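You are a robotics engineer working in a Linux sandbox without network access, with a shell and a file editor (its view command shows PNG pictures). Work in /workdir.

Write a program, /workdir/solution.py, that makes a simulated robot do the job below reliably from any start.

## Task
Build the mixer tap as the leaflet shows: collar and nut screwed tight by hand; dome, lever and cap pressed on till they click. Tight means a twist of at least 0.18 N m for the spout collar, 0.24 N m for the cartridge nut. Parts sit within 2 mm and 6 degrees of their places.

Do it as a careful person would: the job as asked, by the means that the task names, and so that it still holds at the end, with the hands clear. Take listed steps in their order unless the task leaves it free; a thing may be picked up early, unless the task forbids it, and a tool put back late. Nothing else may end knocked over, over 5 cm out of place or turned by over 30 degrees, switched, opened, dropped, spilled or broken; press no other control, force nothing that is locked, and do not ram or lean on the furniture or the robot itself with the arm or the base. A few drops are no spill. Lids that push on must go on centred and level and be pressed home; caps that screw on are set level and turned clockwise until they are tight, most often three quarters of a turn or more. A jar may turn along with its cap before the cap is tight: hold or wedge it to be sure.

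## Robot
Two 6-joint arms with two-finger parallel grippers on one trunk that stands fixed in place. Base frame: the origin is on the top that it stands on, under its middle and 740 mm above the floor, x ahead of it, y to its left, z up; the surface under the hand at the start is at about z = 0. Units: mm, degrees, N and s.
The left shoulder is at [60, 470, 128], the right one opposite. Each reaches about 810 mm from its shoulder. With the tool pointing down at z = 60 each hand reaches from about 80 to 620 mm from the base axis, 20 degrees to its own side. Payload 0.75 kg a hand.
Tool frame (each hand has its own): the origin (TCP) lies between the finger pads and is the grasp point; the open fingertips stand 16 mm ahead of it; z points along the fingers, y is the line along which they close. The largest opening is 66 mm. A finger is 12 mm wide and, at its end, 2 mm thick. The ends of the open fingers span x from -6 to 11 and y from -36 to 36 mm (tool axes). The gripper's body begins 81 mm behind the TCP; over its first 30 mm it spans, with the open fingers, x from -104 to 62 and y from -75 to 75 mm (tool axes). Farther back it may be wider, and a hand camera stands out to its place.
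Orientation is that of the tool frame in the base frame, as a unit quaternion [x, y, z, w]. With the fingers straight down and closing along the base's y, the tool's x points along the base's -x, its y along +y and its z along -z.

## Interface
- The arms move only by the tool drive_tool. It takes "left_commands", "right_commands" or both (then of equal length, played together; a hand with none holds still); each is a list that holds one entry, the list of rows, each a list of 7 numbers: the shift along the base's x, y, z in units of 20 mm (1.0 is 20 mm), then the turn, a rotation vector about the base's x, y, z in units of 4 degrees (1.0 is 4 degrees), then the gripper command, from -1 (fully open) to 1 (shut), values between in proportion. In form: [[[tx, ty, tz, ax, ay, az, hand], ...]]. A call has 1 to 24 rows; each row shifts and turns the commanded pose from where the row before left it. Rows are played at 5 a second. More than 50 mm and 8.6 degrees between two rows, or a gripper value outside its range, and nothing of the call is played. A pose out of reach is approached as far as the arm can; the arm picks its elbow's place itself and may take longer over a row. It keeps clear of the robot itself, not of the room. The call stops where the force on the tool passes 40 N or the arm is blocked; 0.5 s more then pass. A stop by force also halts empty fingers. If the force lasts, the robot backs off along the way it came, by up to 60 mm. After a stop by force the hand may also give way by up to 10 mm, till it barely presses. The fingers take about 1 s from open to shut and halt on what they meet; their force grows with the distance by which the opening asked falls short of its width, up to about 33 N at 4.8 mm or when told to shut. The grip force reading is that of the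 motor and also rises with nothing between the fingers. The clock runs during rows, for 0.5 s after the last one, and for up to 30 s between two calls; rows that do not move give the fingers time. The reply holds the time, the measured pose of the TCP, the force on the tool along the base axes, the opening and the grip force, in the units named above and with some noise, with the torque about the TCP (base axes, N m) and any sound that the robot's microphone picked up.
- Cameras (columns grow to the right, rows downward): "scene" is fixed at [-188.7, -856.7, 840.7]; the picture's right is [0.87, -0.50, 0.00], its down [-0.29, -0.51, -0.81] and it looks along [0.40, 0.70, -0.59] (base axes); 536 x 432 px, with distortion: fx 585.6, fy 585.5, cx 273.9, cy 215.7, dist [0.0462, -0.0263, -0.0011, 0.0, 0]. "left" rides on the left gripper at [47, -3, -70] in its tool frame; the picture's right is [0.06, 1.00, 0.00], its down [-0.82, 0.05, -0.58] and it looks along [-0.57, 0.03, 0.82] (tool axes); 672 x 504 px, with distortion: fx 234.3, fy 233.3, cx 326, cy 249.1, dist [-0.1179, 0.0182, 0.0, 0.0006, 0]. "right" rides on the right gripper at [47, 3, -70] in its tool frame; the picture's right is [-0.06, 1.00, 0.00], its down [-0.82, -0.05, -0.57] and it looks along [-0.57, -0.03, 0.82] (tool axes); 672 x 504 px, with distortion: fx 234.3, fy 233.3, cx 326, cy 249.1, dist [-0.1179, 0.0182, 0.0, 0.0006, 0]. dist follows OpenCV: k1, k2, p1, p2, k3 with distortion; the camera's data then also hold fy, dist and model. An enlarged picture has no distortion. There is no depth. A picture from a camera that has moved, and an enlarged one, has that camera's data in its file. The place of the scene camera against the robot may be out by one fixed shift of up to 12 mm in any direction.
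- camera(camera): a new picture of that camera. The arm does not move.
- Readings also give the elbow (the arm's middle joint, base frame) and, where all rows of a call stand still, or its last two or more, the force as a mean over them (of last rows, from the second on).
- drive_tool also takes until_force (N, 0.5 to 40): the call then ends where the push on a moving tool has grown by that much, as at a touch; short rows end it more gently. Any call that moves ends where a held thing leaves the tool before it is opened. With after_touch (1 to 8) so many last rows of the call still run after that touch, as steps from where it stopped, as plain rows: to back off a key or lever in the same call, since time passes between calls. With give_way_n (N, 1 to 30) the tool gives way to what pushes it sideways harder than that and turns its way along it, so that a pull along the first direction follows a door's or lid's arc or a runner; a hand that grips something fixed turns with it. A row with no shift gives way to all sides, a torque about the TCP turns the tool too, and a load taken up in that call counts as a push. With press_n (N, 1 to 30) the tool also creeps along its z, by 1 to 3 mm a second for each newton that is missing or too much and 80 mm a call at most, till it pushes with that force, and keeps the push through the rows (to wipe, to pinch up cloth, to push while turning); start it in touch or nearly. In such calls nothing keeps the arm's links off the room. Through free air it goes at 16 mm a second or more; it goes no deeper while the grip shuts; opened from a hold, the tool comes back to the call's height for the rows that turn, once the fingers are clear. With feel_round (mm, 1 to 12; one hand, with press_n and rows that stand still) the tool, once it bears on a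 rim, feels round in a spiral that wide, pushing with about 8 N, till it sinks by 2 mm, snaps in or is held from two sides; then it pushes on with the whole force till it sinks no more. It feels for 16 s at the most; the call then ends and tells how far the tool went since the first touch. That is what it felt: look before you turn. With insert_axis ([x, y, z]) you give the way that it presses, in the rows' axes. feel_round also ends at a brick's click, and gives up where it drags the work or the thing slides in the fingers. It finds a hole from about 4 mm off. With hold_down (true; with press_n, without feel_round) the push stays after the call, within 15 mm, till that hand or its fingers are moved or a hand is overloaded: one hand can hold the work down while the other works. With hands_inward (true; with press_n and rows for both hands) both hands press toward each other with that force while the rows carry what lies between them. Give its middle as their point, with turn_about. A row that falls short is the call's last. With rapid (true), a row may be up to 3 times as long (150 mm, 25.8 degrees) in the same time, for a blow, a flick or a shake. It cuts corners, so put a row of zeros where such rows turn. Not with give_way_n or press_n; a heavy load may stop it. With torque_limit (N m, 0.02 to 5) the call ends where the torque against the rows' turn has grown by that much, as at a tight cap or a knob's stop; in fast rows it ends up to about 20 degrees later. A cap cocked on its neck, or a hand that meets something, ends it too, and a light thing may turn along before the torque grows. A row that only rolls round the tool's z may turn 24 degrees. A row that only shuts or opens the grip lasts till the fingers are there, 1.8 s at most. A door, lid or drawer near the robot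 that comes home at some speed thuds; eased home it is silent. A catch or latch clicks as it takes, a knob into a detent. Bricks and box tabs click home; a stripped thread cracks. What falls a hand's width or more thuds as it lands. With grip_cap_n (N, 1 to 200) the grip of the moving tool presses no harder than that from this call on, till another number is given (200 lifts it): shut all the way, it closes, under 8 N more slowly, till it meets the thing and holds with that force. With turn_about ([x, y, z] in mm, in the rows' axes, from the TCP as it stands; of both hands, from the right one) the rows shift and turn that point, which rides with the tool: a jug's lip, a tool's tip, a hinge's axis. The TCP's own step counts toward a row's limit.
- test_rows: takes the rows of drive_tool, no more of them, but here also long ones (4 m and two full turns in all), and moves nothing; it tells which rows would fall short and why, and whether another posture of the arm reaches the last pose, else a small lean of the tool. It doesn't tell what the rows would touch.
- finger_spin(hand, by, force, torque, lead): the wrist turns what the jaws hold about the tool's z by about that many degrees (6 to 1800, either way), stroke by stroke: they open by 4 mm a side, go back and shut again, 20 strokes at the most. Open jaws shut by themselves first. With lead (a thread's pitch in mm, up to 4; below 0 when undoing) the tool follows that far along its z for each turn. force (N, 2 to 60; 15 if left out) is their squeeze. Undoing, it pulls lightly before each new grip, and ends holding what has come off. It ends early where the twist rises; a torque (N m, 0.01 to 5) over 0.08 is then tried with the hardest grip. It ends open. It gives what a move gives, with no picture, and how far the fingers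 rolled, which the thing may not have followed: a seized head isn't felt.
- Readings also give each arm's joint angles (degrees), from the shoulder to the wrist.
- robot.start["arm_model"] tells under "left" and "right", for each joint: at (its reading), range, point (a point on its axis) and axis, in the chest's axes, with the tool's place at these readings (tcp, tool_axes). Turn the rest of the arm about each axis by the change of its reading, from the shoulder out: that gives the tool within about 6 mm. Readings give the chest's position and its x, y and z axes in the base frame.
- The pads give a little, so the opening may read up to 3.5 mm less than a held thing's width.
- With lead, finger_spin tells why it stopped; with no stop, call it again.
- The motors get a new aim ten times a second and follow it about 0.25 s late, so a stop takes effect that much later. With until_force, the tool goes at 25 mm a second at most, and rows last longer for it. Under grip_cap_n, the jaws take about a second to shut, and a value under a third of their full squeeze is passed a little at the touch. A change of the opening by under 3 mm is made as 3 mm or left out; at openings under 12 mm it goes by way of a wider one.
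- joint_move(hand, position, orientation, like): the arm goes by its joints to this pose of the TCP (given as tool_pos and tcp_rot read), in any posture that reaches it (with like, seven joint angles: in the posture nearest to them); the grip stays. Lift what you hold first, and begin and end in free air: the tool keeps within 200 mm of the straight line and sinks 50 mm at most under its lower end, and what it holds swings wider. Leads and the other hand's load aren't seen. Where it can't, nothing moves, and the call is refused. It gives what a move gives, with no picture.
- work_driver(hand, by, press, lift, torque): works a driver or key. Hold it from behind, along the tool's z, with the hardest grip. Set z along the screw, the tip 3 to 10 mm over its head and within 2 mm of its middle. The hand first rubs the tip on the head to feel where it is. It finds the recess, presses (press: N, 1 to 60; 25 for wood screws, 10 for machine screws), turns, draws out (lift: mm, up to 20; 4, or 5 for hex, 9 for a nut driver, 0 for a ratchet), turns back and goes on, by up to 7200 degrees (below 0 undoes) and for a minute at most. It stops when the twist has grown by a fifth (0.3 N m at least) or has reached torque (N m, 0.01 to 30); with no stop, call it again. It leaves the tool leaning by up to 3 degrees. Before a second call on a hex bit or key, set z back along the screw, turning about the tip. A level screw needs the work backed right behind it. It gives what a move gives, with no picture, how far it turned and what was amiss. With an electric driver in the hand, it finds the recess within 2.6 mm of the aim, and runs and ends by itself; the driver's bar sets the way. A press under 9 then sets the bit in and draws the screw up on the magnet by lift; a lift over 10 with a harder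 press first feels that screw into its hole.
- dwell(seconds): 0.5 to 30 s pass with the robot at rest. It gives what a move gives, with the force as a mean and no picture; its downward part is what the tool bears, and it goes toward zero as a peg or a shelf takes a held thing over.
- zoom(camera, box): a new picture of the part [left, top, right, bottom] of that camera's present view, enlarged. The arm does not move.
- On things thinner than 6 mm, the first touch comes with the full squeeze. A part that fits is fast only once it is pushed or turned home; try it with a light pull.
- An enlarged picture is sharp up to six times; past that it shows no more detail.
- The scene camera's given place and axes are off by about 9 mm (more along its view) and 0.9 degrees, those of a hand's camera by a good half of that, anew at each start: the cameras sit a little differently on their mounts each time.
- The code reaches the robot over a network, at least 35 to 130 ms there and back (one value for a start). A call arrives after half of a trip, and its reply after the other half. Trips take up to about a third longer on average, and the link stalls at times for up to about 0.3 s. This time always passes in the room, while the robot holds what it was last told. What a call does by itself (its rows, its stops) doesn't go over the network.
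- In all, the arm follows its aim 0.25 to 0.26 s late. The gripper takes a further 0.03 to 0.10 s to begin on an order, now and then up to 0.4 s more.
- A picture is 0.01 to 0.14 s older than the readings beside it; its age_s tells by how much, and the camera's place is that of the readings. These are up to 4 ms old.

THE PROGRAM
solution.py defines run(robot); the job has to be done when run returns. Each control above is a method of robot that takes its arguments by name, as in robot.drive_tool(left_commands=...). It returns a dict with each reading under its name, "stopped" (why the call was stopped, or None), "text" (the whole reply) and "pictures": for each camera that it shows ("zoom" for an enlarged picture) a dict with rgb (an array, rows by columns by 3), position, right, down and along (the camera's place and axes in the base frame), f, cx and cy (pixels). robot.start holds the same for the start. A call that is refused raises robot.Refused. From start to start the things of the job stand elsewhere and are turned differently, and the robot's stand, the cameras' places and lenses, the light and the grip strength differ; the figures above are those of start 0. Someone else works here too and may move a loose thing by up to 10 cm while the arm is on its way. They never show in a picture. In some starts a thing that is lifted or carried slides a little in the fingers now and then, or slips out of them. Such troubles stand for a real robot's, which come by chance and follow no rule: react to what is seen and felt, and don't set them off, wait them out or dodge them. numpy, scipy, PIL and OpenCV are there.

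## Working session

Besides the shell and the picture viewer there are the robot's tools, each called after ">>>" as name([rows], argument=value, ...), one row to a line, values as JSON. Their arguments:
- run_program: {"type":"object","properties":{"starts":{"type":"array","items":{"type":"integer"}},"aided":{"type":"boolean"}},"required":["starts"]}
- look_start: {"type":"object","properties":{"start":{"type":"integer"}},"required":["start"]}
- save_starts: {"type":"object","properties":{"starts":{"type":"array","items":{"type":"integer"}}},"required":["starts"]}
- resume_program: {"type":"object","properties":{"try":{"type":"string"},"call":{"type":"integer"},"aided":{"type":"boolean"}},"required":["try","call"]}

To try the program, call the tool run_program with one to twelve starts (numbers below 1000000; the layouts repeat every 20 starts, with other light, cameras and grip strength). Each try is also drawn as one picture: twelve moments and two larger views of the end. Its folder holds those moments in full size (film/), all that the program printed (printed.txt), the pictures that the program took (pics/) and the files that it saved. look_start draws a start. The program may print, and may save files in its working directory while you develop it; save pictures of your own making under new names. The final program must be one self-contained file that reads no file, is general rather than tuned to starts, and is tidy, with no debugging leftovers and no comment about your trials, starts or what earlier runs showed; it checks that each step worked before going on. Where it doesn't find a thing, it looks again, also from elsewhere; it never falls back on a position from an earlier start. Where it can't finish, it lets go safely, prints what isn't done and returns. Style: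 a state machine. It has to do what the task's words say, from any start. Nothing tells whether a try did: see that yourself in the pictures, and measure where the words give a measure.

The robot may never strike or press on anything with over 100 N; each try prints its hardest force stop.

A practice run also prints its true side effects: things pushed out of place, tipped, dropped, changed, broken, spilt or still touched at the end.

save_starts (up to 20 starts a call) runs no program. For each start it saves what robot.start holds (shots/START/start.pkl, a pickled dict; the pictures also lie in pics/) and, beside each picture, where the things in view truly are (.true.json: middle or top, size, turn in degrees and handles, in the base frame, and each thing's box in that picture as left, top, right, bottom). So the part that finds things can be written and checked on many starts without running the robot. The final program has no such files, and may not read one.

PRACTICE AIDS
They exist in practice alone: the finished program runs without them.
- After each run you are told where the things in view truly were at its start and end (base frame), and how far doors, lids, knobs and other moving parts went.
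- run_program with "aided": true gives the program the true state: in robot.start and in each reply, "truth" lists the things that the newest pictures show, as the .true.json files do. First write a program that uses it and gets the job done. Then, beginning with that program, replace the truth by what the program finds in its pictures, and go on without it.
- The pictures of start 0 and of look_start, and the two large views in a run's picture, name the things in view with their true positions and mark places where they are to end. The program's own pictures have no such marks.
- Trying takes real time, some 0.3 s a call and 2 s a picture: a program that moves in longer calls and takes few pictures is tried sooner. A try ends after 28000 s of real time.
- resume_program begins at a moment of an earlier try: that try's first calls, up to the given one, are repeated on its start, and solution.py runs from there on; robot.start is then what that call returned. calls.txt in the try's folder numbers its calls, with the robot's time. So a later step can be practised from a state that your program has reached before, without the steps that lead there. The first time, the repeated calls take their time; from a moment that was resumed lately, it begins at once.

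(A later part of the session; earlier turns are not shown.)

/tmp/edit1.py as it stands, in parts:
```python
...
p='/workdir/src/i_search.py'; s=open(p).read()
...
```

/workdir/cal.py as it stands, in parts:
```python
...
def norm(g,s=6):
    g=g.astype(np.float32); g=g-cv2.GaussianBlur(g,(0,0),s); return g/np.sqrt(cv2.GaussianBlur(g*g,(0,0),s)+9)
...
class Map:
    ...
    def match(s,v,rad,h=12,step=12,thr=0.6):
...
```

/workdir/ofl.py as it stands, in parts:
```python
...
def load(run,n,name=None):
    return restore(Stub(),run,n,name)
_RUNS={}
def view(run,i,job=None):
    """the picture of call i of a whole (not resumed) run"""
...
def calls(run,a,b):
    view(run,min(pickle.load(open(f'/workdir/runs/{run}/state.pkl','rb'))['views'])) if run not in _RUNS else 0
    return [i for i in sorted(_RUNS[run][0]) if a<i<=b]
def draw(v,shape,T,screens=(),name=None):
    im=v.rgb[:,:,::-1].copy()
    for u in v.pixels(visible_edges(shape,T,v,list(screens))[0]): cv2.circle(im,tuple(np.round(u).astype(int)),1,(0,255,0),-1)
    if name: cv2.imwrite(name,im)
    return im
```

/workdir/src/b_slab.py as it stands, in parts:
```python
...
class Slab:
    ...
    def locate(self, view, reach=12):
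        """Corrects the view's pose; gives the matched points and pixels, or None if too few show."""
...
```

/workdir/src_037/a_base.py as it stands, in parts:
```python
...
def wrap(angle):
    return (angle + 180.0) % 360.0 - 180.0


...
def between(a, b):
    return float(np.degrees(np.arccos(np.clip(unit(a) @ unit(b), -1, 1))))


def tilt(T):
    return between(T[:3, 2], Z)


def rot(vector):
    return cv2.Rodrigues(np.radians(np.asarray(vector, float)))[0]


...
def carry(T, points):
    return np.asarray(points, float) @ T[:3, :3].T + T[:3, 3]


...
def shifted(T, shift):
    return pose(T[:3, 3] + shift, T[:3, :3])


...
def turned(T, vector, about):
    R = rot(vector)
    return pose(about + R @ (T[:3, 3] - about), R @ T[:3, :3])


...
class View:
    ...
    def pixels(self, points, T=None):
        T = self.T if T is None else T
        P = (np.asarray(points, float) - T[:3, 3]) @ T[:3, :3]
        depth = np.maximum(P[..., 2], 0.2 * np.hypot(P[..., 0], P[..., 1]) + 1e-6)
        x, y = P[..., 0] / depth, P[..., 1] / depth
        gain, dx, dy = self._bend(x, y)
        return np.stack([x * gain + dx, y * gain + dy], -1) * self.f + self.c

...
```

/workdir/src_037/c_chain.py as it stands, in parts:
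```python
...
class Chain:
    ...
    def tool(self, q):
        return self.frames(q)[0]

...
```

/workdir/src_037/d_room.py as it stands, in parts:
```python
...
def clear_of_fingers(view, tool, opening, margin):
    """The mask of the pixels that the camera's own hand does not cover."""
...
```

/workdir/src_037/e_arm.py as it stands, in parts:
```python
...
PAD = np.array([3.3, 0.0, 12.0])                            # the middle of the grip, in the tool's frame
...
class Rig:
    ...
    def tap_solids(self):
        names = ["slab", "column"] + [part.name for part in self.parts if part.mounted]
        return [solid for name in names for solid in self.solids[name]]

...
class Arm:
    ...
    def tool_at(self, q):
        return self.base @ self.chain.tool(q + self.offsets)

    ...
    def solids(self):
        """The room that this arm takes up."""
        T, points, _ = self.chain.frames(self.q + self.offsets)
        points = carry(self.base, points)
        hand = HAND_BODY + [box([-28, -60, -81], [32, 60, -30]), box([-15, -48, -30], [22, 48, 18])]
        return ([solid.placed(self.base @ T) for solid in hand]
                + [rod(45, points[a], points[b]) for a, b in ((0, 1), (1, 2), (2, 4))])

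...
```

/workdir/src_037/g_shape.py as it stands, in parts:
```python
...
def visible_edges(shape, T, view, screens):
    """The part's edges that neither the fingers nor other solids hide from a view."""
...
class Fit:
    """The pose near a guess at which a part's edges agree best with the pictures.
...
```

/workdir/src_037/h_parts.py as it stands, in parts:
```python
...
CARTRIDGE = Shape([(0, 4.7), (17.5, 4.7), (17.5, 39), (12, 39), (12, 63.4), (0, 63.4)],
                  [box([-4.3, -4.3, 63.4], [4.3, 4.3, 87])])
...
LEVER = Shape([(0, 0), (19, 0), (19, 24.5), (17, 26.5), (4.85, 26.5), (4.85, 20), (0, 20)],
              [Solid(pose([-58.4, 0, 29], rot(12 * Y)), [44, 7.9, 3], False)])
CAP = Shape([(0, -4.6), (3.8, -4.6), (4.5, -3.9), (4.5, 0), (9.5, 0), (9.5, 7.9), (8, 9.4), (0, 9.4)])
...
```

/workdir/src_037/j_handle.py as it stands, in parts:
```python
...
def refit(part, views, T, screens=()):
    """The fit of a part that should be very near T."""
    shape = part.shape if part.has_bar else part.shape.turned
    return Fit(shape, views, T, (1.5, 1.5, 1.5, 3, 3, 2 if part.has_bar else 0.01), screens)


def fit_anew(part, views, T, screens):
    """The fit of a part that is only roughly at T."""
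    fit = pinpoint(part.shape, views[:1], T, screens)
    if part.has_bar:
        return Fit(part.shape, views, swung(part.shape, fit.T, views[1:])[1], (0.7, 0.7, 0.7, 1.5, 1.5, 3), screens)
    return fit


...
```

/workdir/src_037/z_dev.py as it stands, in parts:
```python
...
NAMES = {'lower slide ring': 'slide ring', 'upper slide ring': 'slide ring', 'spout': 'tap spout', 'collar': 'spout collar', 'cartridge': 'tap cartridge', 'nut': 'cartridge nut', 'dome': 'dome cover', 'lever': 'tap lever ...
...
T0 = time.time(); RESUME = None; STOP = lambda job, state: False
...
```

View /workdir/v/m.png

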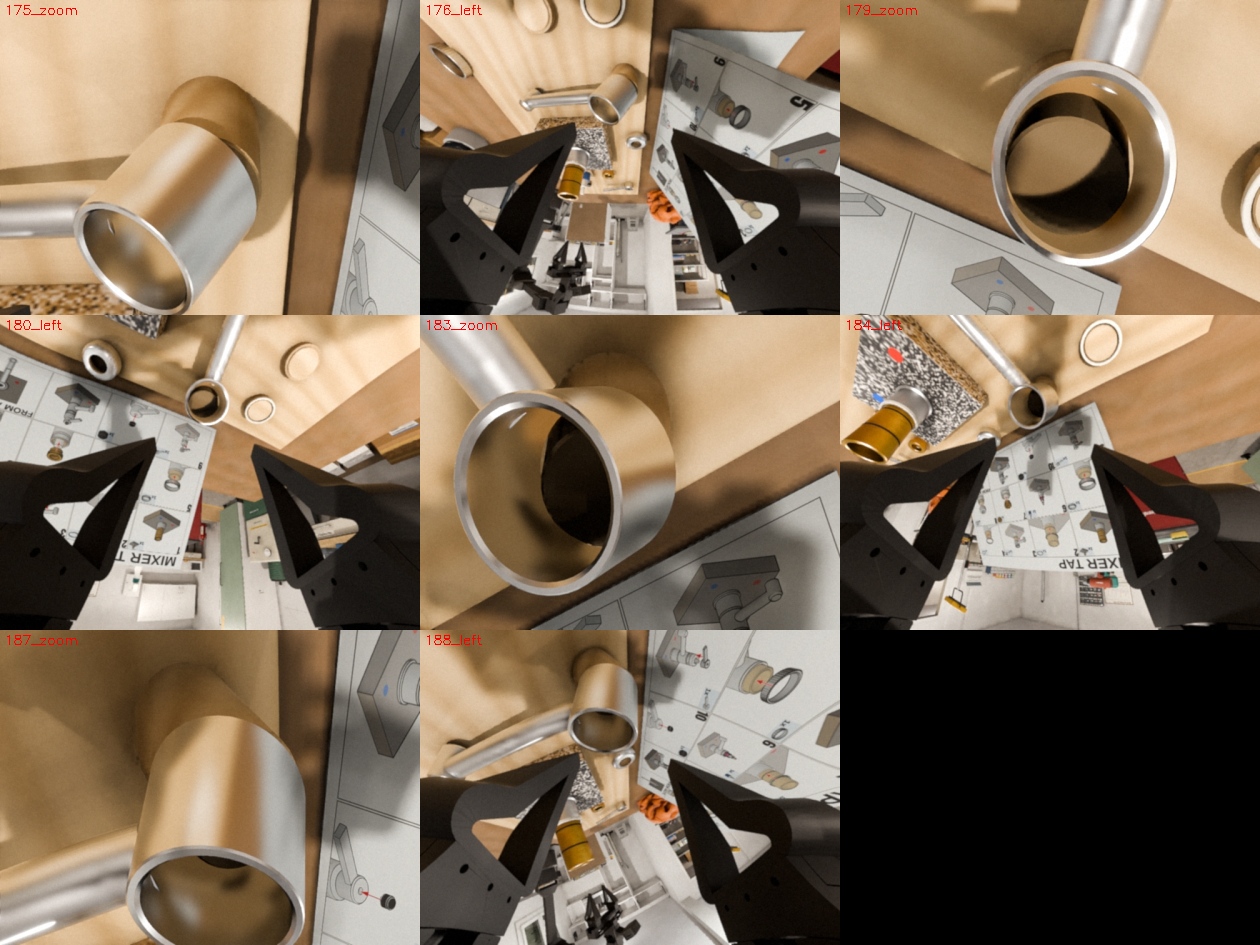

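```bash
cd /workdir; export OMP_NUM_THREADS=1 OPENBLAS_NUM_THREADS=1; awk '/STATE examine lever/{f=1} f{print}' runs/037_start242/log.txt | grep -vE "sides|stops so far: 1, the hardest at 42 N$|sink|wiggle" | cut -c1-150 | awk 'NR<24 || !/miss/' | sed -n '1,42p;75,125p'
```

```text
STATE examine lever right call 568 t 1039.5 real 1913
   examined 0.56 395 [ 0.94  0.59  0.54  0.54 -3.42  0.45]
   part [ 121.77 -259.78   12.54] tilt 3.5 yaw 0.4 truth d [-1.1  1.3  0.4] tilt 3 yaw 0.0 open 65.8
STATE grasp lever right call 571 t 1044.3 real 1919
   plan right yaw 24 lean 28 pad [-0.  0. 14.]
   refit lever 0.59 361 [ 0.29  0.01 -0.36  0.05  0.03  0.59]
        miss [  0.06  -0.22 -10.94] side 0.27
        miss [-0.64  0.29 -4.29] side -0.51
        miss [-0.25  0.97 -1.49] side -0.98
        miss [-0.04  1.25  0.85] side -1.15
   at part [-0.    1.18  0.85  0.25  0.17  0.33] [0. 0. 1.]
   refit lever 0.33 253 [-0.79 -2.34  1.15 -0.78 -1.95  2.95]
   anew 0.34 263 [ 4.    0.16 -0.24 -1.07 -6.28  6.41]
   part [ 124.96 -261.13   43.56] tilt 9.5 yaw 7.7 truth d [ -6.    5.7 -19. ] tilt 20 yaw 1.0 open 36.8
STATE bring lever right call 584 t 1061.6 real 1947
   setting 1.6 0
   tap moved [0.65 0.92] 0.01 tilt [-0.33  0.18] dz 0.15
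   refit lever 0.34 260 [-0.77 -0.04  0.85 -0.12 -0.62  0.66]
   anew 0.39 285 [-0.71  1.91  1.5  21.08  0.32 -3.75]
   part [ -0.35   1.79 214.96] tilt 21.1 yaw -3.5 truth d [ -7.2   9.  -18. ] tilt 13 yaw -9.0 open 36.8
STATE bring lever right call 589 t 1074.1 real 1966
   setting inf 0
STATE lay_down lever right call 589 t 1074.1 real 1966
   place [ 120.   -120.     16.71] [-0.  0.  1.] [ 0.87  0.5  -0.  ]
   refit lever 0.35 293 [ 0.71 -0.99  0.23 -0.48 -1.09 -0.25]
   anew 0.35 260 [  0.71  -1.72   0.97 -12.21 -12.91   1.47]
   part [ 121.15 -123.27   39.07] tilt 17.6 yaw 31.8 truth d [ -3.4  -4.1 -20.9] tilt 17 yaw 26.0 open 36.4
STATE examine lever right call 598 t 1107.3 real 2024
STATE locate lever right call 598 t 1107.3 real 2024
    runners lever [(0.86, [75.0, -143.0, 21.0], 25), (0.55, [77.0, -137.0, 16.0], 50), (0.44, [84.0, -138.0, 9.0], 50)]
   located 0.54 [ -7.59  -5.18  -8.2    9.33 -17.59  -4.17] [(np.float64(0.86), array([ 112., -126.,   32.])), (np.float64(0.55), array([ 111., -120.,
   part [ 117.77 -124.73   18.96] tilt 21.5 yaw 25.4 truth d [-1.1 -0.4  0.1] tilt 22 yaw 24.0 open 65.6
STATE grasp lever right call 608 t 1124.9 real 2070
   plan right yaw 148 lean 34 pad [ 0. -0. 14.]
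   refit lever 0.6 341 [-0.28  0.78 -0.5  -0.27  0.23  0.7 ]
   # 621 drive_tool stops so far: 1, the hardest at 42 N | stopped in row 3 (right hand): the force on the tool passed its limit at 42 N (the readings
SETBACK lever grasp the right arm stopped: stopped in row 3 (right hand): the force on the tool passed its limit at 42 N (the readings are from after 
STATE recover lever right call 621 t 1163.3 real 2114
STATE examine lever right call 623 t 1166.7 real 2118
STATE locate lever right call 623 t 1166.7 real 2118
    runners lever [(0.91, [79.0, -143.0, 21.0], 25), (0.68, [79.0, -146.0, 28.0], 125), (0.51, [79.0, -136.0, 16.0], 50)]
   located 0.55 [0.39 1.89 0.37 3.8  1.69 0.82] [(np.float64(0.91), array([ 115., -125.,   32.])), (np.float64(0.68), array([ 117., -128.,   36.]))]
   part [  0.56  -0.21 214.48] tilt 1.4 yaw -1.5 truth d [-0.9 -6.4 -0.7] tilt 2 yaw 3.0 open 37.0
STATE bring lever right call 684 t 1274.4 real 2310
   setting 1.8 0
   slab not made out
   refit lever 0.58 211 [ 0.37 -0.18  0.71  0.27 -0.49  0.54]
   part [ -0.27   0.29 213.69] tilt 0.7 yaw 0.5 truth d [ 0.  -6.  -0.8] tilt 3 yaw 4.0 open 37.0
STATE insert lever right call 688 t 1276.9 real 2316
   hover [  0.02  -0.26 203.08] [2.7 3.1 0.4]
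   refit lever 0.58 211 [-0.21  0.33 -0.48 -0.15  0.16 -0.27]
   part [  0.25   0.45 201.36] tilt 1.9 yaw -1.1 truth d [-0.5 -5.6 -1.4] tilt 2 yaw 3.0 open 37.0
SETBACK lever insert it has caught at the rim
STATE recover lever right call 702 t 1293.7 real 2352
   refit lever 0.6 209 [-0.13  0.01 -0.01 -0.04 -0.02  0.2 ]
   part [ -0.46  -0.21 213.76] tilt 1.6 yaw -0.5 truth d [ 0.3 -6.7 -0.7] tilt 2 yaw 3.0 open 37.0
STATE bring lever right call 705 t 1296.7 real 2360
   setting 1.8 0
   slab not made out
   refit lever 0.57 212 [ 0.52  0.19 -0.12  0.16 -0.19  0.71]
   part [  0.22   0.59 213.83] tilt 0.2 yaw 0.7 truth d [-0.6 -5.1 -0.2] tilt 3 yaw 4.0 open 37.0
STATE insert lever right call 709 t 1299.1 real 2365
   hover [ -0.    -0.56 201.2 ] [ 6.1  4.7 -0.5]
   refit lever 0.58 208 [-0.75 -0.15 -0.02 -0.13  0.28 -0.08]
   part [ -0.33  -0.65 201.18] tilt 1.9 yaw -0.7 truth d [ 0.1 -5.2 -1.2] tilt 2 yaw 3.0 open 36.8
SETBACK lever insert it has caught at the rim
STATE recover lever right call 723 t 1315.8 real 2406
   refit lever 0.57 210 [ 0.06 -0.24  0.19 -0.11  0.39 -0.45]
   part [ -0.4    0.36 213.18] tilt 1.3 yaw -1.3 truth d [-0.  -5.8 -1.6] tilt 2 yaw 2.0 open 36.8
STATE bring lever right call 726 t 1318.9 real 2416
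   setting 1.8 0
STATE lay_down lever right call 726 t 1318.9 real 2416
   place [   0.  -320.    32.4] [ 1. -0.  0.] [ 0. -1. -0.]
   refit lever 0.57 136 [-1.03 -0.37  0.1  -0.    5.04  4.5 ]
   part [  -1.09 -319.76   55.97] tilt 95.3 yaw -85.6 truth d [-1.1 -2.2  3.8] tilt 97 yaw 80.0 open 36.8
STATE examine lever right call 738 t 1355.3 real 2477
STATE locate lever right call 738 t 1355.3 real 2477
    runners lever [(0.45, [25.0, -278.0, 22.0], 87), (0.37, [23.0, -276.0, 33.0], 0), (0.34, [30.0, -284.0, 41.0], 125)]
   located 0.52 [ 0.34  0.88 -3.78 -5.32  0.48  1.65] [(np.float64(0.45), array([  15., -319.,   30.])), (np.float64(0.37), array([  17., -317.,   25.
   part [   1.66 -318.56   28.54] tilt 90.0 yaw -88.3 truth d [-1.  -1.4  2.4] tilt 90 yaw -180.0 open 65.8
STATE grasp lever right call 748 t 1374.3 real 2514
   plan right yaw 2 lean 45 pad [ 0.64 -6.77 14.  ]
   refit lever 0.56 314 [-0.87  1.69 -2.12 -0.18 -0.09 -1.44]
   at part [ 0.13 -1.23  0.08  0.19 -0.4   0.25] [ 0.4 -0.1  0.9]
   # 758 drive_tool stops so far: 1, the hardest at 42 N | stopped in row 8 (right hand): the held thing left the tool; the commanded pose is now the 
SETBACK lever grasp the right arm stopped: stopped in row 8 (right hand): the held thing left the tool; the commanded pose is now the measured one
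STATE recover lever right call 758 t 1406.4 real 2547
STATE examine lever right call 760 t 1410.7 real 2550
STATE locate lever right call 760 t 1410.7 real 2550
    runners lever [(0.25, [18.0, -268.0, 47.0], 150), (0.24, [18.0, -274.0, 36.0], 75), (0.2, [22.0, -299.0, 49.0], 112)]
   located 0.33 [  2.42   1.51  -3.77 -19.89  -1.87   3.85] [(np.float64(0.25), array([  10., -309.,   55.])), (np.float64(0.24), array([  13., -310.,
SETBACK lever locate it is not here
STATE recover lever right call 771 t 1430.5 real 2585
```

```bash
cd /workdir; export OMP_NUM_THREADS=1 OPENBLAS_NUM_THREADS=1; cat > t65.py <<'E'
from ofl import *
import sys,ofl
ofl.say=lambda *a:None
def hub(t,b,name):
    R=rot((b['yaw']+90)*Z); c=R.T@(np.array(t['centre'])-[*b['centre'][:2],0])
    if name=='lever': c=c-rot(wrap(t['yaw']-b['yaw'])*Z)@LEVER.middle
    else: c=c-({'cap':CAP,'cartridge':CARTRIDGE}[name].middle-{'cartridge':2.35}.get(name,0)*Z)
    return c
for run in sys.argv[2:]:
    cks=pickle.load(open(f'runs/{run}/ck.pkl','rb')); log=pickle.load(open(f'runs/{run}/log.pkl','rb')); done=0
    for n,s in cks:
        if s!='insert': continue
        job,st=load(run,n,s); rig,arm,part=job.rig,job.arm,job.part
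        if part.name!=sys.argv[1] or done>1: continue
        done+=1
        i=[k for k in calls(run,n-4,n) if log[k][0]=='camera'][0]; v=view(run,i,job); v.T=arm.tool_at(v.q)@arm.mount; v.free=clear_of_fingers(v,arm.tool_at(v.q),v.st['opening'],1.0)
        T=arm.tool@arm.held; w=view(run,i,job); w.T=v.T.copy(); w.free=v.free; seen=rig.slab.locate(w,24) is not None
        below=[p for p in rig.parts if p.done and p.shape is not CARTRIDGE][-1]
        scr=[s for s in rig.tap_solids() if s not in rig.solids[below.name]]+part.solids(T)
        out=''
        for views in ([v],):
            f=Fit(below.shape.turned,views,below.T,(2,2,1.5,0.3,0.3,0.01),scr); out+=f'{f.score:.2f} n{f.count} {(f.T-below.T)[:3,3].round(1)} '
        tr={t['name']:t for t in log[n][2]['truth']}
        e=hub(tr[NAMES[part.name]],tr['tap body'],part.name)-T[:3,3] if 'tap body' in tr else None
        print(run[-3:],arm.hand[0],'lean',round(between(arm.tool[:3,2],-Z)),'slab' if seen else 'NONE',out,'true err',None if e is None else e.round(1),'-> ',None if e is None else (e+(f.T-below.T)[:3,3]).round(1))
    ofl._RUNS.clear()
E
for p in lever cap cartridge; do echo $p; python t65.py $p $(cd runs; ls -d 037*); done
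```

```text
lever
240 r lean 22 slab 0.53 n78 [-0.2 -0.1  0.4]  true err [-1.1 -0.1  1.7] ->  [-1.2 -0.2  2.1]
241 r lean 26 slab 0.53 n95 [-0.1 -0.5 -0. ]  true err [ 1.  -0.   0.6] ->  [ 0.9 -0.5  0.6]
242 r lean 53 NONE 0.52 n88 [ 0.1  1.9 -0. ]  true err [-1.5 -2.5 -3.9] ->  [-1.5 -0.5 -3.9]
242 r lean 53 NONE 0.51 n90 [ 0.   1.9 -0.2]  true err [-1.1 -2.3 -2.4] ->  [-1.1 -0.3 -2.6]
243 r lean 53 NONE 0.50 n91 [ 0.1  0.9 -0.9]  true err [-0.7 -2.2  0.8] ->  [-0.6 -1.3 -0.2]
246 r lean 26 slab 0.58 n81 [ 0.4 -0.4 -0.7]  true err [-0.1  1.3  0.9] ->  [0.3 0.9 0.2]
247 r lean 25 slab 0.50 n87 [ 0.5 -0.4 -1.2]  true err [-0.2 -0.1  1.8] ->  [ 0.3 -0.5  0.6]
248 l lean 52 NONE 0.52 n89 [-0.3 -0.2 -0.1]  true err [1.1 1.9 0.5] ->  [0.8 1.7 0.4]
248 l lean 53 NONE 0.56 n88 [-0.3  0.1 -0.2]  true err [1.  1.3 0.5] ->  [0.7 1.5 0.3]
249 l lean 33 slab 0.58 n85 [-0.4  0.3 -0. ]  true err [-1.4  0.8 -0.9] ->  [-1.7  1.1 -0.9]
250 r lean 30 slab 0.56 n85 [ 0.3 -0.3 -0.3]  true err [0.4 0.3 1.3] ->  [ 0.7 -0.1  0.9]
251 r lean 42 NONE 0.56 n93 [ 0.3  0.2 -0. ]  true err [ 0.8 -2.2  0.5] ->  [ 1.1 -2.1  0.5]
251 r lean 43 NONE 0.54 n95 [-0.3  0.3 -0.6]  true err [ 0.6 -2.8  1.2] ->  [ 0.3 -2.4  0.6]
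cap
240 r lean 44 NONE 0.57 n135 [ 0.1 -0.5 -0.1]  true err [ 0.7  1.8 -0.8] ->  [ 0.8  1.3 -0.9]
240 r lean 44 NONE 0.57 n134 [-0.1 -0.5 -0.1]  true err [0.5 2.  0.2] ->  [0.4 1.4 0.1]
241 r lean 30 NONE 0.55 n138 [-0.4 -0.2  0.4]  true err [ 0.2  0.2 -0.6] ->  [-0.1  0.  -0.2]
243 r lean 15 slab 0.55 n120 [ 0.4 -0.6  0.3]  true err [-1.1 -0.4 -0.4] ->  [-0.7 -1.  -0.1]
246 r lean 25 slab 0.56 n123 [-0.6 -0.7  0.2]  true err [ 1.5  1.3 -0.8] ->  [ 0.9  0.6 -0.6]
247 r lean 30 NONE 0.56 n142 [ 0.4 -0.8 -0.2]  true err [0.8 1.9 0.2] ->  [ 1.2  1.1 -0.1]
249 r lean 25 slab 0.57 n131 [-0.6 -1.   0.3]  true err [-0.   1.2 -0.9] ->  [-0.6  0.3 -0.7]
249 r lean 25 slab 0.57 n130 [-0.3 -0.9  0.1]  true err [ 0.5  1.2 -0.7] ->  [ 0.2  0.3 -0.7]
250 r lean 30 NONE 0.56 n143 [ 0.2 -0.4  0. ]  true err [ 0.4  1.3 -0.6] ->  [ 0.6  0.9 -0.6]
251 r lean 24 slab 0.58 n135 [ 0.  -0.2  0.1]  true err [-0.6  0.3 -0.1] ->  [-0.6  0.   0. ]
cartridge
240 r lean 24 slab 0.50 n183 [-0.3 -0.7  0.6]  true err [1.7 1.5 0. ] ->  [1.4 0.9 0.7]
241 l lean 29 NONE 0.52 n189 [-0.4  0.6 -0.1]  true err [ 0.1 -0.2  0.1] ->  [-0.3  0.4  0.1]
242 l lean 35 NONE 0.51 n188 [-0.4  0.4 -0.1]  true err [ 1.3 -1.3 -0.2] ->  [ 0.9 -0.9 -0.3]
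243 l lean 50 NONE 0.51 n173 [-0.7  0.5  0.1]  true err [-0.  -0.9 -0.2] ->  [-0.7 -0.4 -0. ]
246 r lean 27 slab 0.52 n190 [-1.  -1.   0.6]  true err [-0.4 -0.2  0.3] ->  [-1.4 -1.2  0.9]
247 r lean 57 NONE 0.50 n95 [-0.2  0.3 -2.3]  true err [ 0.5 -0.8  0.9] ->  [ 0.3 -0.5 -1.4]
248 l lean 30 NONE 0.51 n191 [-0.3  0.9  0.4]  true err [-0.4 -0.1  0. ] ->  [-0.7  0.8  0.5]
249 r lean 25 slab 0.51 n184 [-0.2 -1.   0.8]  true err [-0.5  1.1  0.2] ->  [-0.7  0.1  1. ]
250 r lean 31 slab 0.48 n189 [ 0.2 -0.4  0.2]  true err [0.6 0.2 0.3] ->  [ 0.8 -0.2  0.5]
251 r lean 27 slab 0.50 n188 [-0.  -0.6  1. ]  true err [-0.1  0.1 -0.3] ->  [-0.1 -0.4  0.7]
```

```bash
cd /workdir; export OMP_NUM_THREADS=1 OPENBLAS_NUM_THREADS=1; cat > t66.py <<'E'
from ofl import *
import sys,ofl
ofl.say=lambda *a:None
ims=[]
for run,name in (('037_start248','lever'),('037_start251','lever'),('037_start240','cap')):
    cks=pickle.load(open(f'runs/{run}/ck.pkl','rb')); log=pickle.load(open(f'runs/{run}/log.pkl','rb')); keys=list(cks)
    k=next(k for k,(n,s) in enumerate(keys) if s=='insert' and load(run,n,s)[0].part.name==name)
    for n,s in keys[k:k+2]:
        job,st=load(run,n,s); rig,arm,part=job.rig,job.arm,job.part
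        i=[k for k in calls(run,n-4,n) if log[k][0]=='zoom'][0]; v=view(run,i,job); v.T=arm.tool_at(v.q)@arm.mount
        T=arm.tool@arm.held; im=v.rgb[:,:,::-1].copy()
        for sh,U,c,scr in [(part.shape,T,(0,255,0),[])]+[(p.shape,p.T,(0,0,255),part.solids(T)) for p in rig.parts if p.done and p.name in ('cartridge','lever')]:
            for u in v.pixels(visible_edges(sh,U,v,scr)[0]): cv2.circle(im,tuple(np.round(u).astype(int)),2,c,-1)
        ims.append(cv2.resize(im,(560,420),interpolation=cv2.INTER_AREA)); print(run,s,T[:3,3],tilt(T))
cv2.imwrite('v/m.png',np.vstack([np.hstack(ims[k:k+2]) for k in range(0,6,2)]))
E
python t66.py
```

```text
037_start248 insert [  0.37   0.26 210.95] 0.8372957011282588
037_start248 recover [ -0.34   1.24 200.4 ] 1.24746139085951
037_start251 insert [ -0.46   1.6  209.97] 1.2883805004112163
037_start251 recover [ -0.94  -0.55 200.13] 2.4637025938717407
037_start240 insert [  0.11   1.23 228.4 ] 0.509166284363101
037_start240 recover [ -0.95   0.54 214.81] 1.5584712649674601
```

View /workdir/v/m.png

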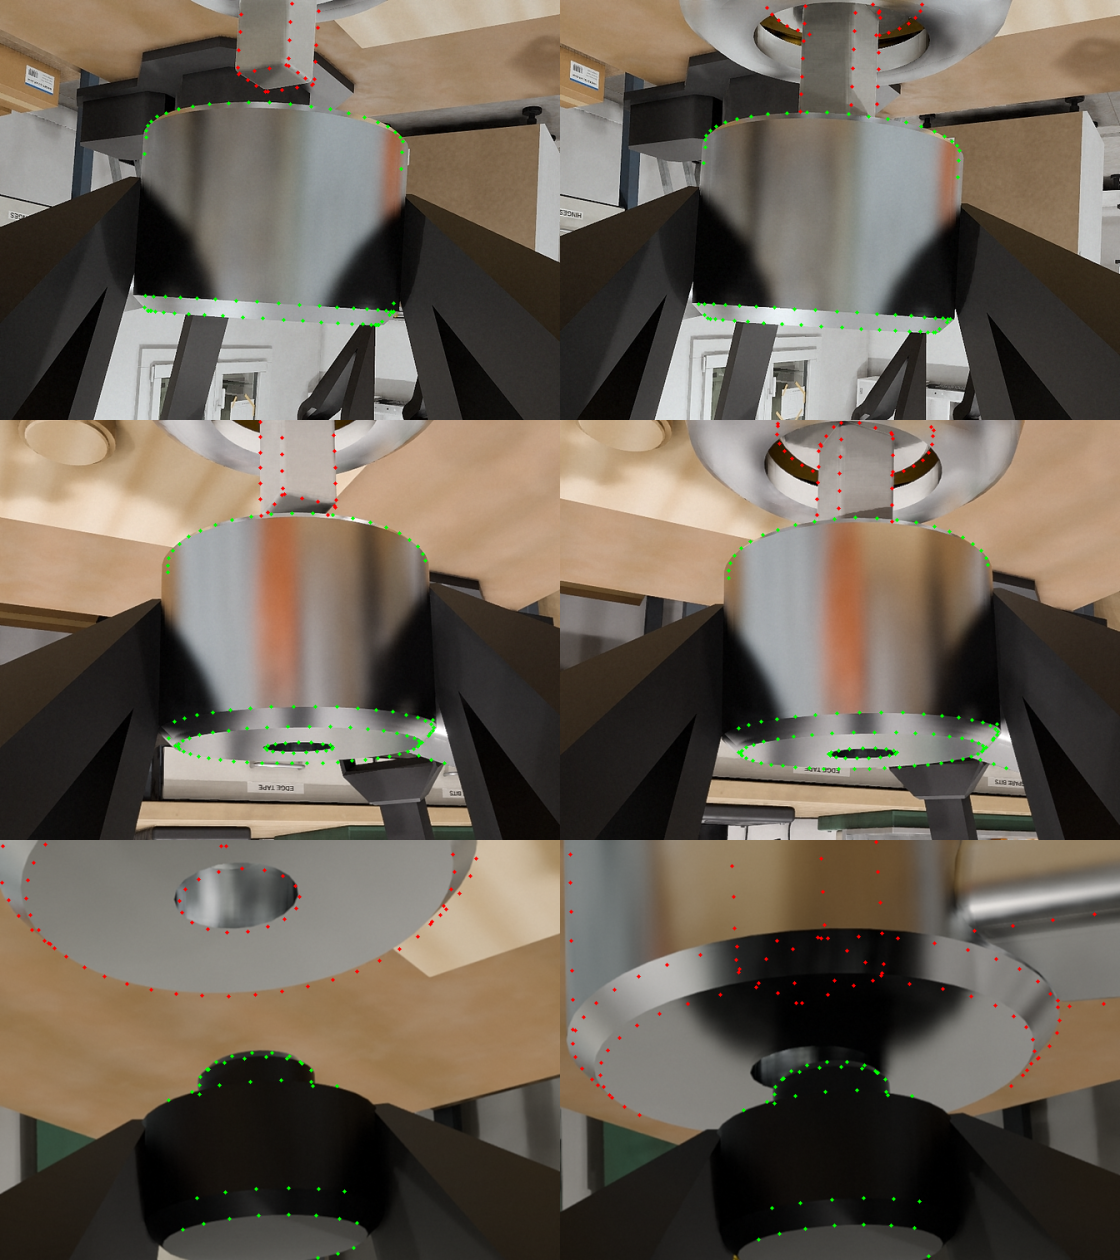

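```bash
cd /workdir; export OMP_NUM_THREADS=1 OPENBLAS_NUM_THREADS=1; sed -n '1,120p' src/a_base.py | grep -E "^def |^class |^[A-Z_]+ ?=|^import|^from" ; sed -n '/^def unexplained/,$p' src/i_search.py
```

```text
from contextlib import contextmanager
from functools import cached_property
import cv2
import numpy as np
from numpy.lib.stride_tricks import sliding_window_view
from scipy.ndimage import gaussian_filter1d, maximum_filter1d
from scipy.stats import theilslopes
SIX_WAYS = np.array([X, Y, Z, -X, -Y, -Z])
class Setback(Exception):
class Stopped(Setback):
def unit(v):
def size(v):
def wrap(angle):
def heading(v):
def along(angle):
def between(a, b):
def tilt(T):
def rot(vector):
def rotvec(R):
def squared_up(M):
def quaternion_matrix(quaternion):
def pose(place=(0, 0, 0), R=np.eye(3)):
def inverse(T):
def carry(T, points):
def gap(goal, now):
def moved(T, step):
def shifted(T, shift):
def raised(T, height):
def turned(T, vector, about):
def hand_axes(yaw, lean):
def solve(A, b, prior):
def unexplained(view, known, tint):
    """For each pixel: how far it has a part's colour rather than the wood's, and whether it shows no known thing."""
    warm = view.tones[..., 0] - view.tones[..., 2] - view.arm.white
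    pixels = view.pixels(level_grid(-150, 150, -390, 390, BOARD_TOP, 10))
    wood = np.percentile(view.read(warm, pixels)[view.shows(pixels)], 60)
    alike = np.clip((warm - wood - 0.4) / 0.2 if tint == "brass" else (0.6 - warm / wood) / 0.3, 0, 1)
    free = view.free.copy()
    for solid in known + view.screens:
        pixels = view.pixels(solid.skin(10.0))
        pixels = np.int32(pixels[np.abs(pixels - view.c).max(1) < 450])
        if len(pixels):
            cv2.fillConvexPoly(free, cv2.convexHull(pixels), 0)
    free = cv2.erode(free, np.ones((5, 5)))
    return np.dstack([alike * free, free]).astype(np.float32)


def find_lumps(views, known, part):
    """The three places where the pictures agree best on a lump of a part's colour and size."""
    grid = level_grid(-270, 300, -471, 471, BOARD_TOP + 10, 3.0)
    votes = sum(view.read(unexplained(view, known, part.tint), view.pixels(grid)) for view in views)
    share, width = np.square(votes[..., 0] / (votes[..., 1] + 0.5)), part.shape.radius / 3
    merits, places = blur(share, 0.7 * width) - 1.5 * blur(share, 2 * width), []
    while len(places) < 3:
        places.append(grid[np.unravel_index(merits.argmax(), merits.shape)])
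        merits[np.linalg.norm(grid - places[-1], axis=-1) < 50] = -1
    return places


OVERVIEW = [(160, 110, -25, 32), (120, 260, 0, 22), (-100, 230, 0, 8), (20, 290, -70, 5), (-130, 200, -90, 5)]
SOUGHT = {CARTRIDGE: (100, 0.2), NUT: (25, 0.33), CAP: (25, 0.5), SPOUT: (25, 0.3), RING: (0, 0.5), DOME: (25, 0.45),
          COLLAR: (25, 0.35), LEVER: (25, 0.3)}     # the widest lean and the least score


def overview(rig, swing):
    """Pictures of the whole table from above things that may be anywhere; swing turns the viewpoints."""
    views, leaflet = [], rig.solids.get("leaflet", [box([190, -480, 0], [600, 480, 290])])
    with rig.wary_of(box([-260, -480, 0], [190, 480, 110]), *leaflet):
        for arm in sorted(rig.arms, key=is_parked):
            side = np.sign(arm.shoulder[1])
            park(arm.other)
            for x, y, yaw, lean in OVERVIEW:
                for distance in (320, 360):
                    T = arm.facing(np.array([x, side * y, BOARD_TOP]), distance, side * (yaw + swing), lean, aside=5)
                    q = arm.posture(T)
                    if q is not None and arm.route(q) is not None:
                        arm.travel(q, rest=4)
                        views.append(arm.picture())
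                        break
    return views


def seek(rig, part, views, T):
    """The likeliest poses, with their scores, of a part that lies any way up, about as high as at T and near there."""
    place, floor = carry(T, part.shape.core), carry(T, part.shape.hull)[:, 2].min()
    support = rig.solids["board"][0] if floor < 30 else drum(50, 0, floor).placed(pose(place * [1, 1, 0]))
    others = [solid for other in rig.parts if other is not part and other.T is not None for solid in other.solids()]
    search = Search(views, support, place, [2 + int(part.has_bar * part.shape.reach / 32)] * 2)
    return search.find(part, rig.tap_solids() + rig.solids["leaflet"] + others, 90 if part.is_symmetric else 180, 6)


def fall_leads(rig, part, views, taken):
    """Places to look for a fallen part: on its peg, where lumps are seen, and on the slab."""
    feet = [drum(150, 0, 70).placed(pose(arm.shoulder * [1, 1, 0])) for arm in rig.arms]
    places = [[*peg.T[:2, 3], PEG_TOP] for peg in rig.solids.get("spout's holder", []) if part.shape is SPOUT]
    places += [[x, y, BOARD_TOP] for x, y, _ in find_lumps(views, taken + feet, part)]
    places += [[x, y, SLAB_TOP] for x in (-38, 38) for y in (-43, 43)]
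    return [pose(place - part.shape.low * Z) for place in places]


def find_parts(rig, views):
    """Looks for the leaflet's stand, the cartridge's nest and every loose part.

    A part that may have fallen can lie any way up, also on the slab, and gets several leads to be followed up.
    """
    leaflet = find_leaflet(views)
    if leaflet is not None:
        rig.solids["leaflet"] = [leaflet]
    if "leaflet" not in rig.solids:
        raise Setback("the leaflet's stand was not found")
    taken = rig.tap_solids() + rig.solids["leaflet"]
    search = Search(views, rig.solids["board"][0], 22.5 * X, (13, 20), taken)
    loose = [part for shape in SOUGHT for part in rig.parts if part.shape is shape and not part.mounted]
    for part in sorted(loose, key=lambda part: part.fallen):
        widest, least = SOUGHT[part.shape]
        part.leads = [T for score, T in search.find(part, taken, max(widest, 50 * part.fallen), 16)[:1] if score > least]
        if part.fallen:
            part.leads += fall_leads(rig, part, views, taken)
        rig.note(part, part.next_lead())
        taken = taken + rig.solids[part.name]
    if "nest" not in rig.solids:
        nest = Part("nest", NEST, (0, 0, 0, 0), [(0, 0, 0)], tint="wood")
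        nests = [T for score, T in search.find(nest, taken, 0, 16)[:1] if score > 0.4]
        nested = [part.T for part in rig.parts if part.shape is CARTRIDGE and part.T is not None and tilt(part.T) < 7]
        for T in nests or nested:
            rig.solids["nest"] = [box([-26, -26, 0], [26, 26, 24]).placed(pose(T[:3, 3] * [1, 1, 0]))]
```

```bash
cd /workdir; export OMP_NUM_THREADS=1 OPENBLAS_NUM_THREADS=1; sed -n '/^def directions/,/^class Search/p;/^def swung/,/^def unexplained/p' src/i_search.py | head -90; cat > t67.py <<'E'
from ofl import *
import ofl
run='037_start242'; job,st=load(run,584,'bring'); rig,arm,part=job.rig,job.arm,job.part
vs=[view(run,i,job) for i in calls(run,582,584)]
T=arm.tool@arm.held; T0=shifted(part.T,(carry(T,14*Z)-carry(part.T,14*Z)))
print(T0[:3,3],tilt(T0)); ims=[]
for a in (0,-10,10,-20,20,-30,30):
    U=turned(T0,a*arm.tool[:3,1],carry(arm.tool,PAD)); f=refit(part,vs,U,rig.tap_solids()); p=Fit(LEVER.turned,vs[:1],U,(2.5,2.5,2.5,7,7,0.01)); g=fit_anew(part,vs,U,rig.tap_solids())
    print(a,round(f.score,2),round(tilt(f.T)),'|',round(p.score,2),p.count,round(tilt(p.T)),'|',round(g.score,2),round(tilt(g.T)),carry(g.T,LEVER.middle).round())
ims=[draw(v,LEVER,T) for v in vs]; cv2.imwrite('v/m.png',np.hstack([cv2.resize(i,(560,420)) for i in ims]))
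E
python t67.py
```

```text
def directions(step, widest):
    """Unit vectors about step degrees apart that lean from z by no more than widest."""
    return [rot(tilt * along(turn)) @ Z for tilt in np.arange(0, widest + 1e-6, step)
            for turn in np.linspace(0, 360, max(1, round(360 * np.sin(np.radians(tilt)) / step)), endpoint=False)]


def warmth(view, pixels):
    """How much redder than the grey slab the picture is: wood has about 0.4."""
    tones = view.read(view.tones, pixels)
    return tones[..., 0] - tones[..., 2] - view.arm.white


def unhidden(eye, points, screens):
    samples = points[..., None, :] + (eye - points)[..., None, :] * np.linspace(0.0, 0.9, 22)[:, None]
    return np.all([solid.distance(samples).min(-1) > 0 for solid in screens] + [samples[..., 0, 0] < np.inf], 0)


def swung(shape, T, views):
def swung(shape, T, views):
    """A part turned about its own axis so that its bar lies on a grey band, and how clear that band is."""
    """A part turned about its own axis so that its bar lies on a grey band, and how clear that band is."""
    bar = shape.extras[0]
    bar = shape.extras[0]
    line = carry(bar.T, np.outer(np.linspace(-0.7, 0.7, 12), bar.half[1] * Z if bar.is_round else bar.half[0] * X))
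    line = carry(bar.T, np.outer(np.linspace(-0.7, 0.7, 12), bar.half[1] * Z if bar.is_round else bar.half[0] * X))
    poses, merits = [T @ pose(R=rot(angle * Z)) for angle in range(0, 360, 2)], np.zeros(180)
    poses, merits = [T @ pose(R=rot(angle * Z)) for angle in range(0, 360, 2)], np.zeros(180)
    points = np.array([carry(P, line) for P in poses])
    points = np.array([carry(P, line) for P in poses])
    for view in views:
    for view in views:
        aside = 17 * unit(np.cross(points[:, -1:] - points[:, :1], points - view.eye))
        aside = 17 * unit(np.cross(points[:, -1:] - points[:, :1], points - view.eye))
        left, middle, right = (warmth(view, view.pixels(points + side * aside)) for side in (-1, 0, 1))
        left, middle, right = (warmth(view, view.pixels(points + side * aside)) for side in (-1, 0, 1))
        merits += (np.clip(np.minimum(left, right) - middle, -0.1, 0.3) * view.shows(view.pixels(points))).mean(1)
        merits += (np.clip(np.minimum(left, right) - middle, -0.1, 0.3) * view.shows(view.pixels(points))).mean(1)
    merits = gaussian_filter1d(merits / max(1, len(views)), 1.5, mode="wrap")
    merits = gaussian_filter1d(merits / max(1, len(views)), 1.5, mode="wrap")
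    return merits.max(), poses[merits.argmax()]
    return merits.max(), poses[merits.argmax()]




def keyed(T, view, least=0.08):
def keyed(T, view, least=0.08):
    """The cartridge turned about its own axis so that its red dot lies toward its -x, if either dot shows."""
    """The cartridge turned about its own axis so that its red dot lies toward its -x, if either dot shows."""
    shoulder = np.array([[r * along(angle) + 39 * Z for r in (13.7, 14.7, 15.7)] for angle in range(0, 360, 2)])
    shoulder = np.array([[r * along(angle) + 39 * Z for r in (13.7, 14.7, 15.7)] for angle in range(0, 360, 2)])
    pixels, rays = view.pixels(carry(T, shoulder)), unit(carry(inverse(T), view.eye) - shoulder)
    pixels, rays = view.pixels(carry(T, shoulder)), unit(carry(inverse(T), view.eye) - shoulder)
    hidden = CARTRIDGE.contains(shoulder[..., None, :] + rays[..., None, :] * np.linspace(1, 60, 40)[:, None]).any(-1)
    hidden = CARTRIDGE.contains(shoulder[..., None, :] + rays[..., None, :] * np.linspace(1, 60, 40)[:, None]).any(-1)
    shown = (view.shows(pixels) & ~hidden).all(1)
    shown = (view.shows(pixels) & ~hidden).all(1)
    red, green, blue = gaussian_filter1d(view.read(view.tones, pixels).mean(1), 2, 0, mode="wrap").T
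    red, green, blue = gaussian_filter1d(view.read(view.tones, pixels).mean(1), 2, 0, mode="wrap").T
    merits = np.zeros(180)
    merits = np.zeros(180)
    for tint, half_turns in ((blue - green, 0), ((red - green) / 3, 1)):
    for tint, half_turns in ((blue - green, 0), ((red - green) / 3, 1)):
        spot = np.where(shown, tint - np.maximum(np.roll(tint, 9), np.roll(tint, -9)), 0)
        spot = np.where(shown, tint - np.maximum(np.roll(tint, 9), np.roll(tint, -9)), 0)
        merits += np.roll(np.maximum(spot, 0), 90 * half_turns)
        merits += np.roll(np.maximum(spot, 0), 90 * half_turns)
    say('    key', 2 * merits.argmax(), round(merits.max(), 3), 'next', round(np.roll(merits, -merits.argmax())[10:-10].max(), 3))
    say('    key', 2 * merits.argmax(), round(merits.max(), 3), 'next', round(np.roll(merits, -merits.argmax())[10:-10].max(), 3))
    return T @ pose(R=rot(2 * merits.argmax() * Z)) if merits.max() > least else T
    return T @ pose(R=rot(2 * merits.argmax() * Z)) if merits.max() > least else T




def find_leaflet(views):
def find_leaflet(views):
    """The room that the leaflet's stand takes up, found by the straight foot of its grey face; None if it isn't seen."""
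    """The room that the leaflet's stand takes up, found by the straight foot of its grey face; None if it isn't seen."""
    grid = level_grid(BOARD_HALF[0], 380, -480, 480, 0, 2.0)
    grid = level_grid(BOARD_HALF[0], 380, -480, 480, 0, 2.0)
    pixels = [view.pixels(grid) for view in views]
    pixels = [view.pixels(grid) for view in views]
    shown = np.array([view.shows(where) for view, where in zip(views, pixels)])
    shown = np.array([view.shows(where) for view, where in zip(views, pixels)])
    grey = (np.array([np.abs(warmth(view, where)) < 0.2 for view, where in zip(views, pixels)]) & shown).sum(0)
    grey = (np.array([np.abs(warmth(view, where)) < 0.2 for view, where in zip(views, pixels)]) & shown).sum(0)
    grey = cv2.morphologyEx(np.uint8(grey > 0.5 * shown.sum(0)), cv2.MORPH_CLOSE, np.ones((3, 3)))
    grey = cv2.morphologyEx(np.uint8(grey > 0.5 * shown.sum(0)), cv2.MORPH_CLOSE, np.ones((3, 3)))
    count, labels, stats, _ = cv2.connectedComponentsWithStats(cv2.morphologyEx(grey, cv2.MORPH_OPEN, np.ones((21, 21))))
[ 123.47 -261.02   43.39] 3.4469131188117794
0 0.32 8 | 0.37 102 9 | 0.39 24 [ 157. -245.   49.]
-10 0.33 12 | 0.37 105 15 | 0.33 9 [  82. -266.   57.]
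10 0.32 6 | 0.37 100 4 | 0.4 36 [ 157. -248.   42.]
-20 0.33 26 | 0.36 102 15 | 0.39 43 [  85. -260.   32.]
20 0.34 18 | 0.36 101 22 | 0.41 37 [ 158. -247.   41.]
-30 0.35 32 | 0.37 122 34 | 0.4 45 [  86. -260.   30.]
30 0.38 22 | 0.37 100 24 | 0.37 32 [ 153. -245.   43.]
```

View /workdir/v/m.png

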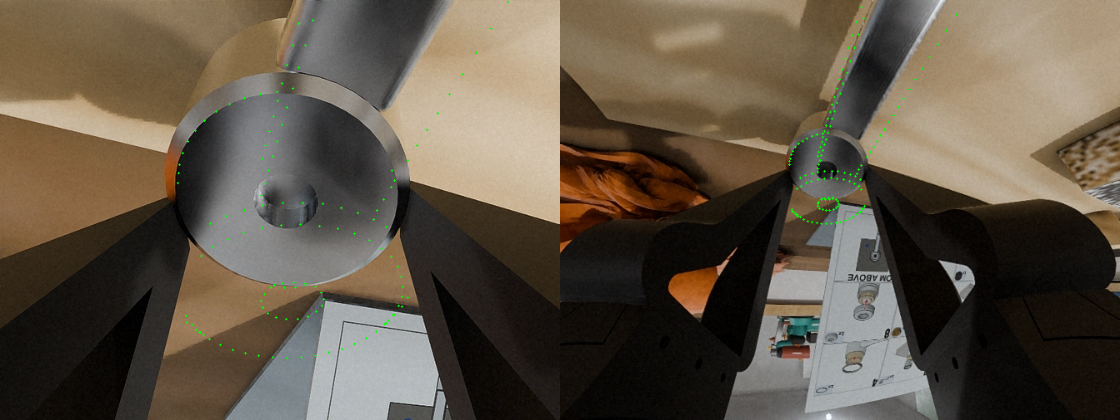

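```bash
cd /workdir; python - <<'E'
import glob,re,collections,numpy as np
G=collections.defaultdict(list);B=collections.defaultdict(list)
for d in glob.glob('/workdir/runs/03[1-7]_start*'):
    if d.endswith('245'): continue
    st=None;sc=None
    try: f=open(d+'/log.txt')
    except: continue
    for l in f:
        if l.startswith('STATE'): w=l.split(' call')[0].split(); st,p=w[1],w[-2]
        m=re.match(r'   refit .*? (0\.\d+) ',l)
        if m: sc=float(m.group(1))
        m=re.match(r'   anew (0\.\d+) ',l)
        if m: sc=max(sc,float(m.group(1)))
        m=re.match(r'   part .*truth d \[(.*?)\].*open ([\d.]+)',l)
        if m and st in('grasp','bring','insert','recover','lay_down') and sc:
            e=np.linalg.norm([float(x) for x in m.group(1).split()]); (G if e<5 else B)[p].append((sc,round(e),d[-12:-9]+d[-3:],st))
for p in G: s=np.array([x[0] for x in G[p]]); print(p,len(s),np.percentile(s,[0,2,10,50]).round(2),'bad',sorted(set(x[:3] for x in B[p] if x[1]>6))[:14])
E
```

```text
ring 241 [0.52 0.54 0.56 0.59] bad []
spout 283 [0.5  0.51 0.55 0.58] bad [(0.46, 70, '035209'), (0.5, 88, '035209')]
collar 114 [0.5  0.53 0.57 0.6 ] bad [(0.43, 169, '035210')]
cartridge 136 [0.57 0.61 0.62 0.66] bad []
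nut 106 [0.55 0.56 0.58 0.61] bad []
dome 125 [0.44 0.45 0.49 0.53] bad []
lever 220 [0.33 0.51 0.54 0.57] bad [(0.34, 21, '037242'), (0.35, 22, '037242'), (0.39, 21, '037242'), (0.4, 58, '035208'), (0.47, 7, '037242'), (0.47, 25, '035208'), (0.54, 7, '032118'), (0.55, 7, '032118'), (0.55, 7, '035208'), (0.59, 7, '037242'), (0.6, 7, '037242')]
cap 130 [0.45 0.5  0.56 0.64] bad []
```

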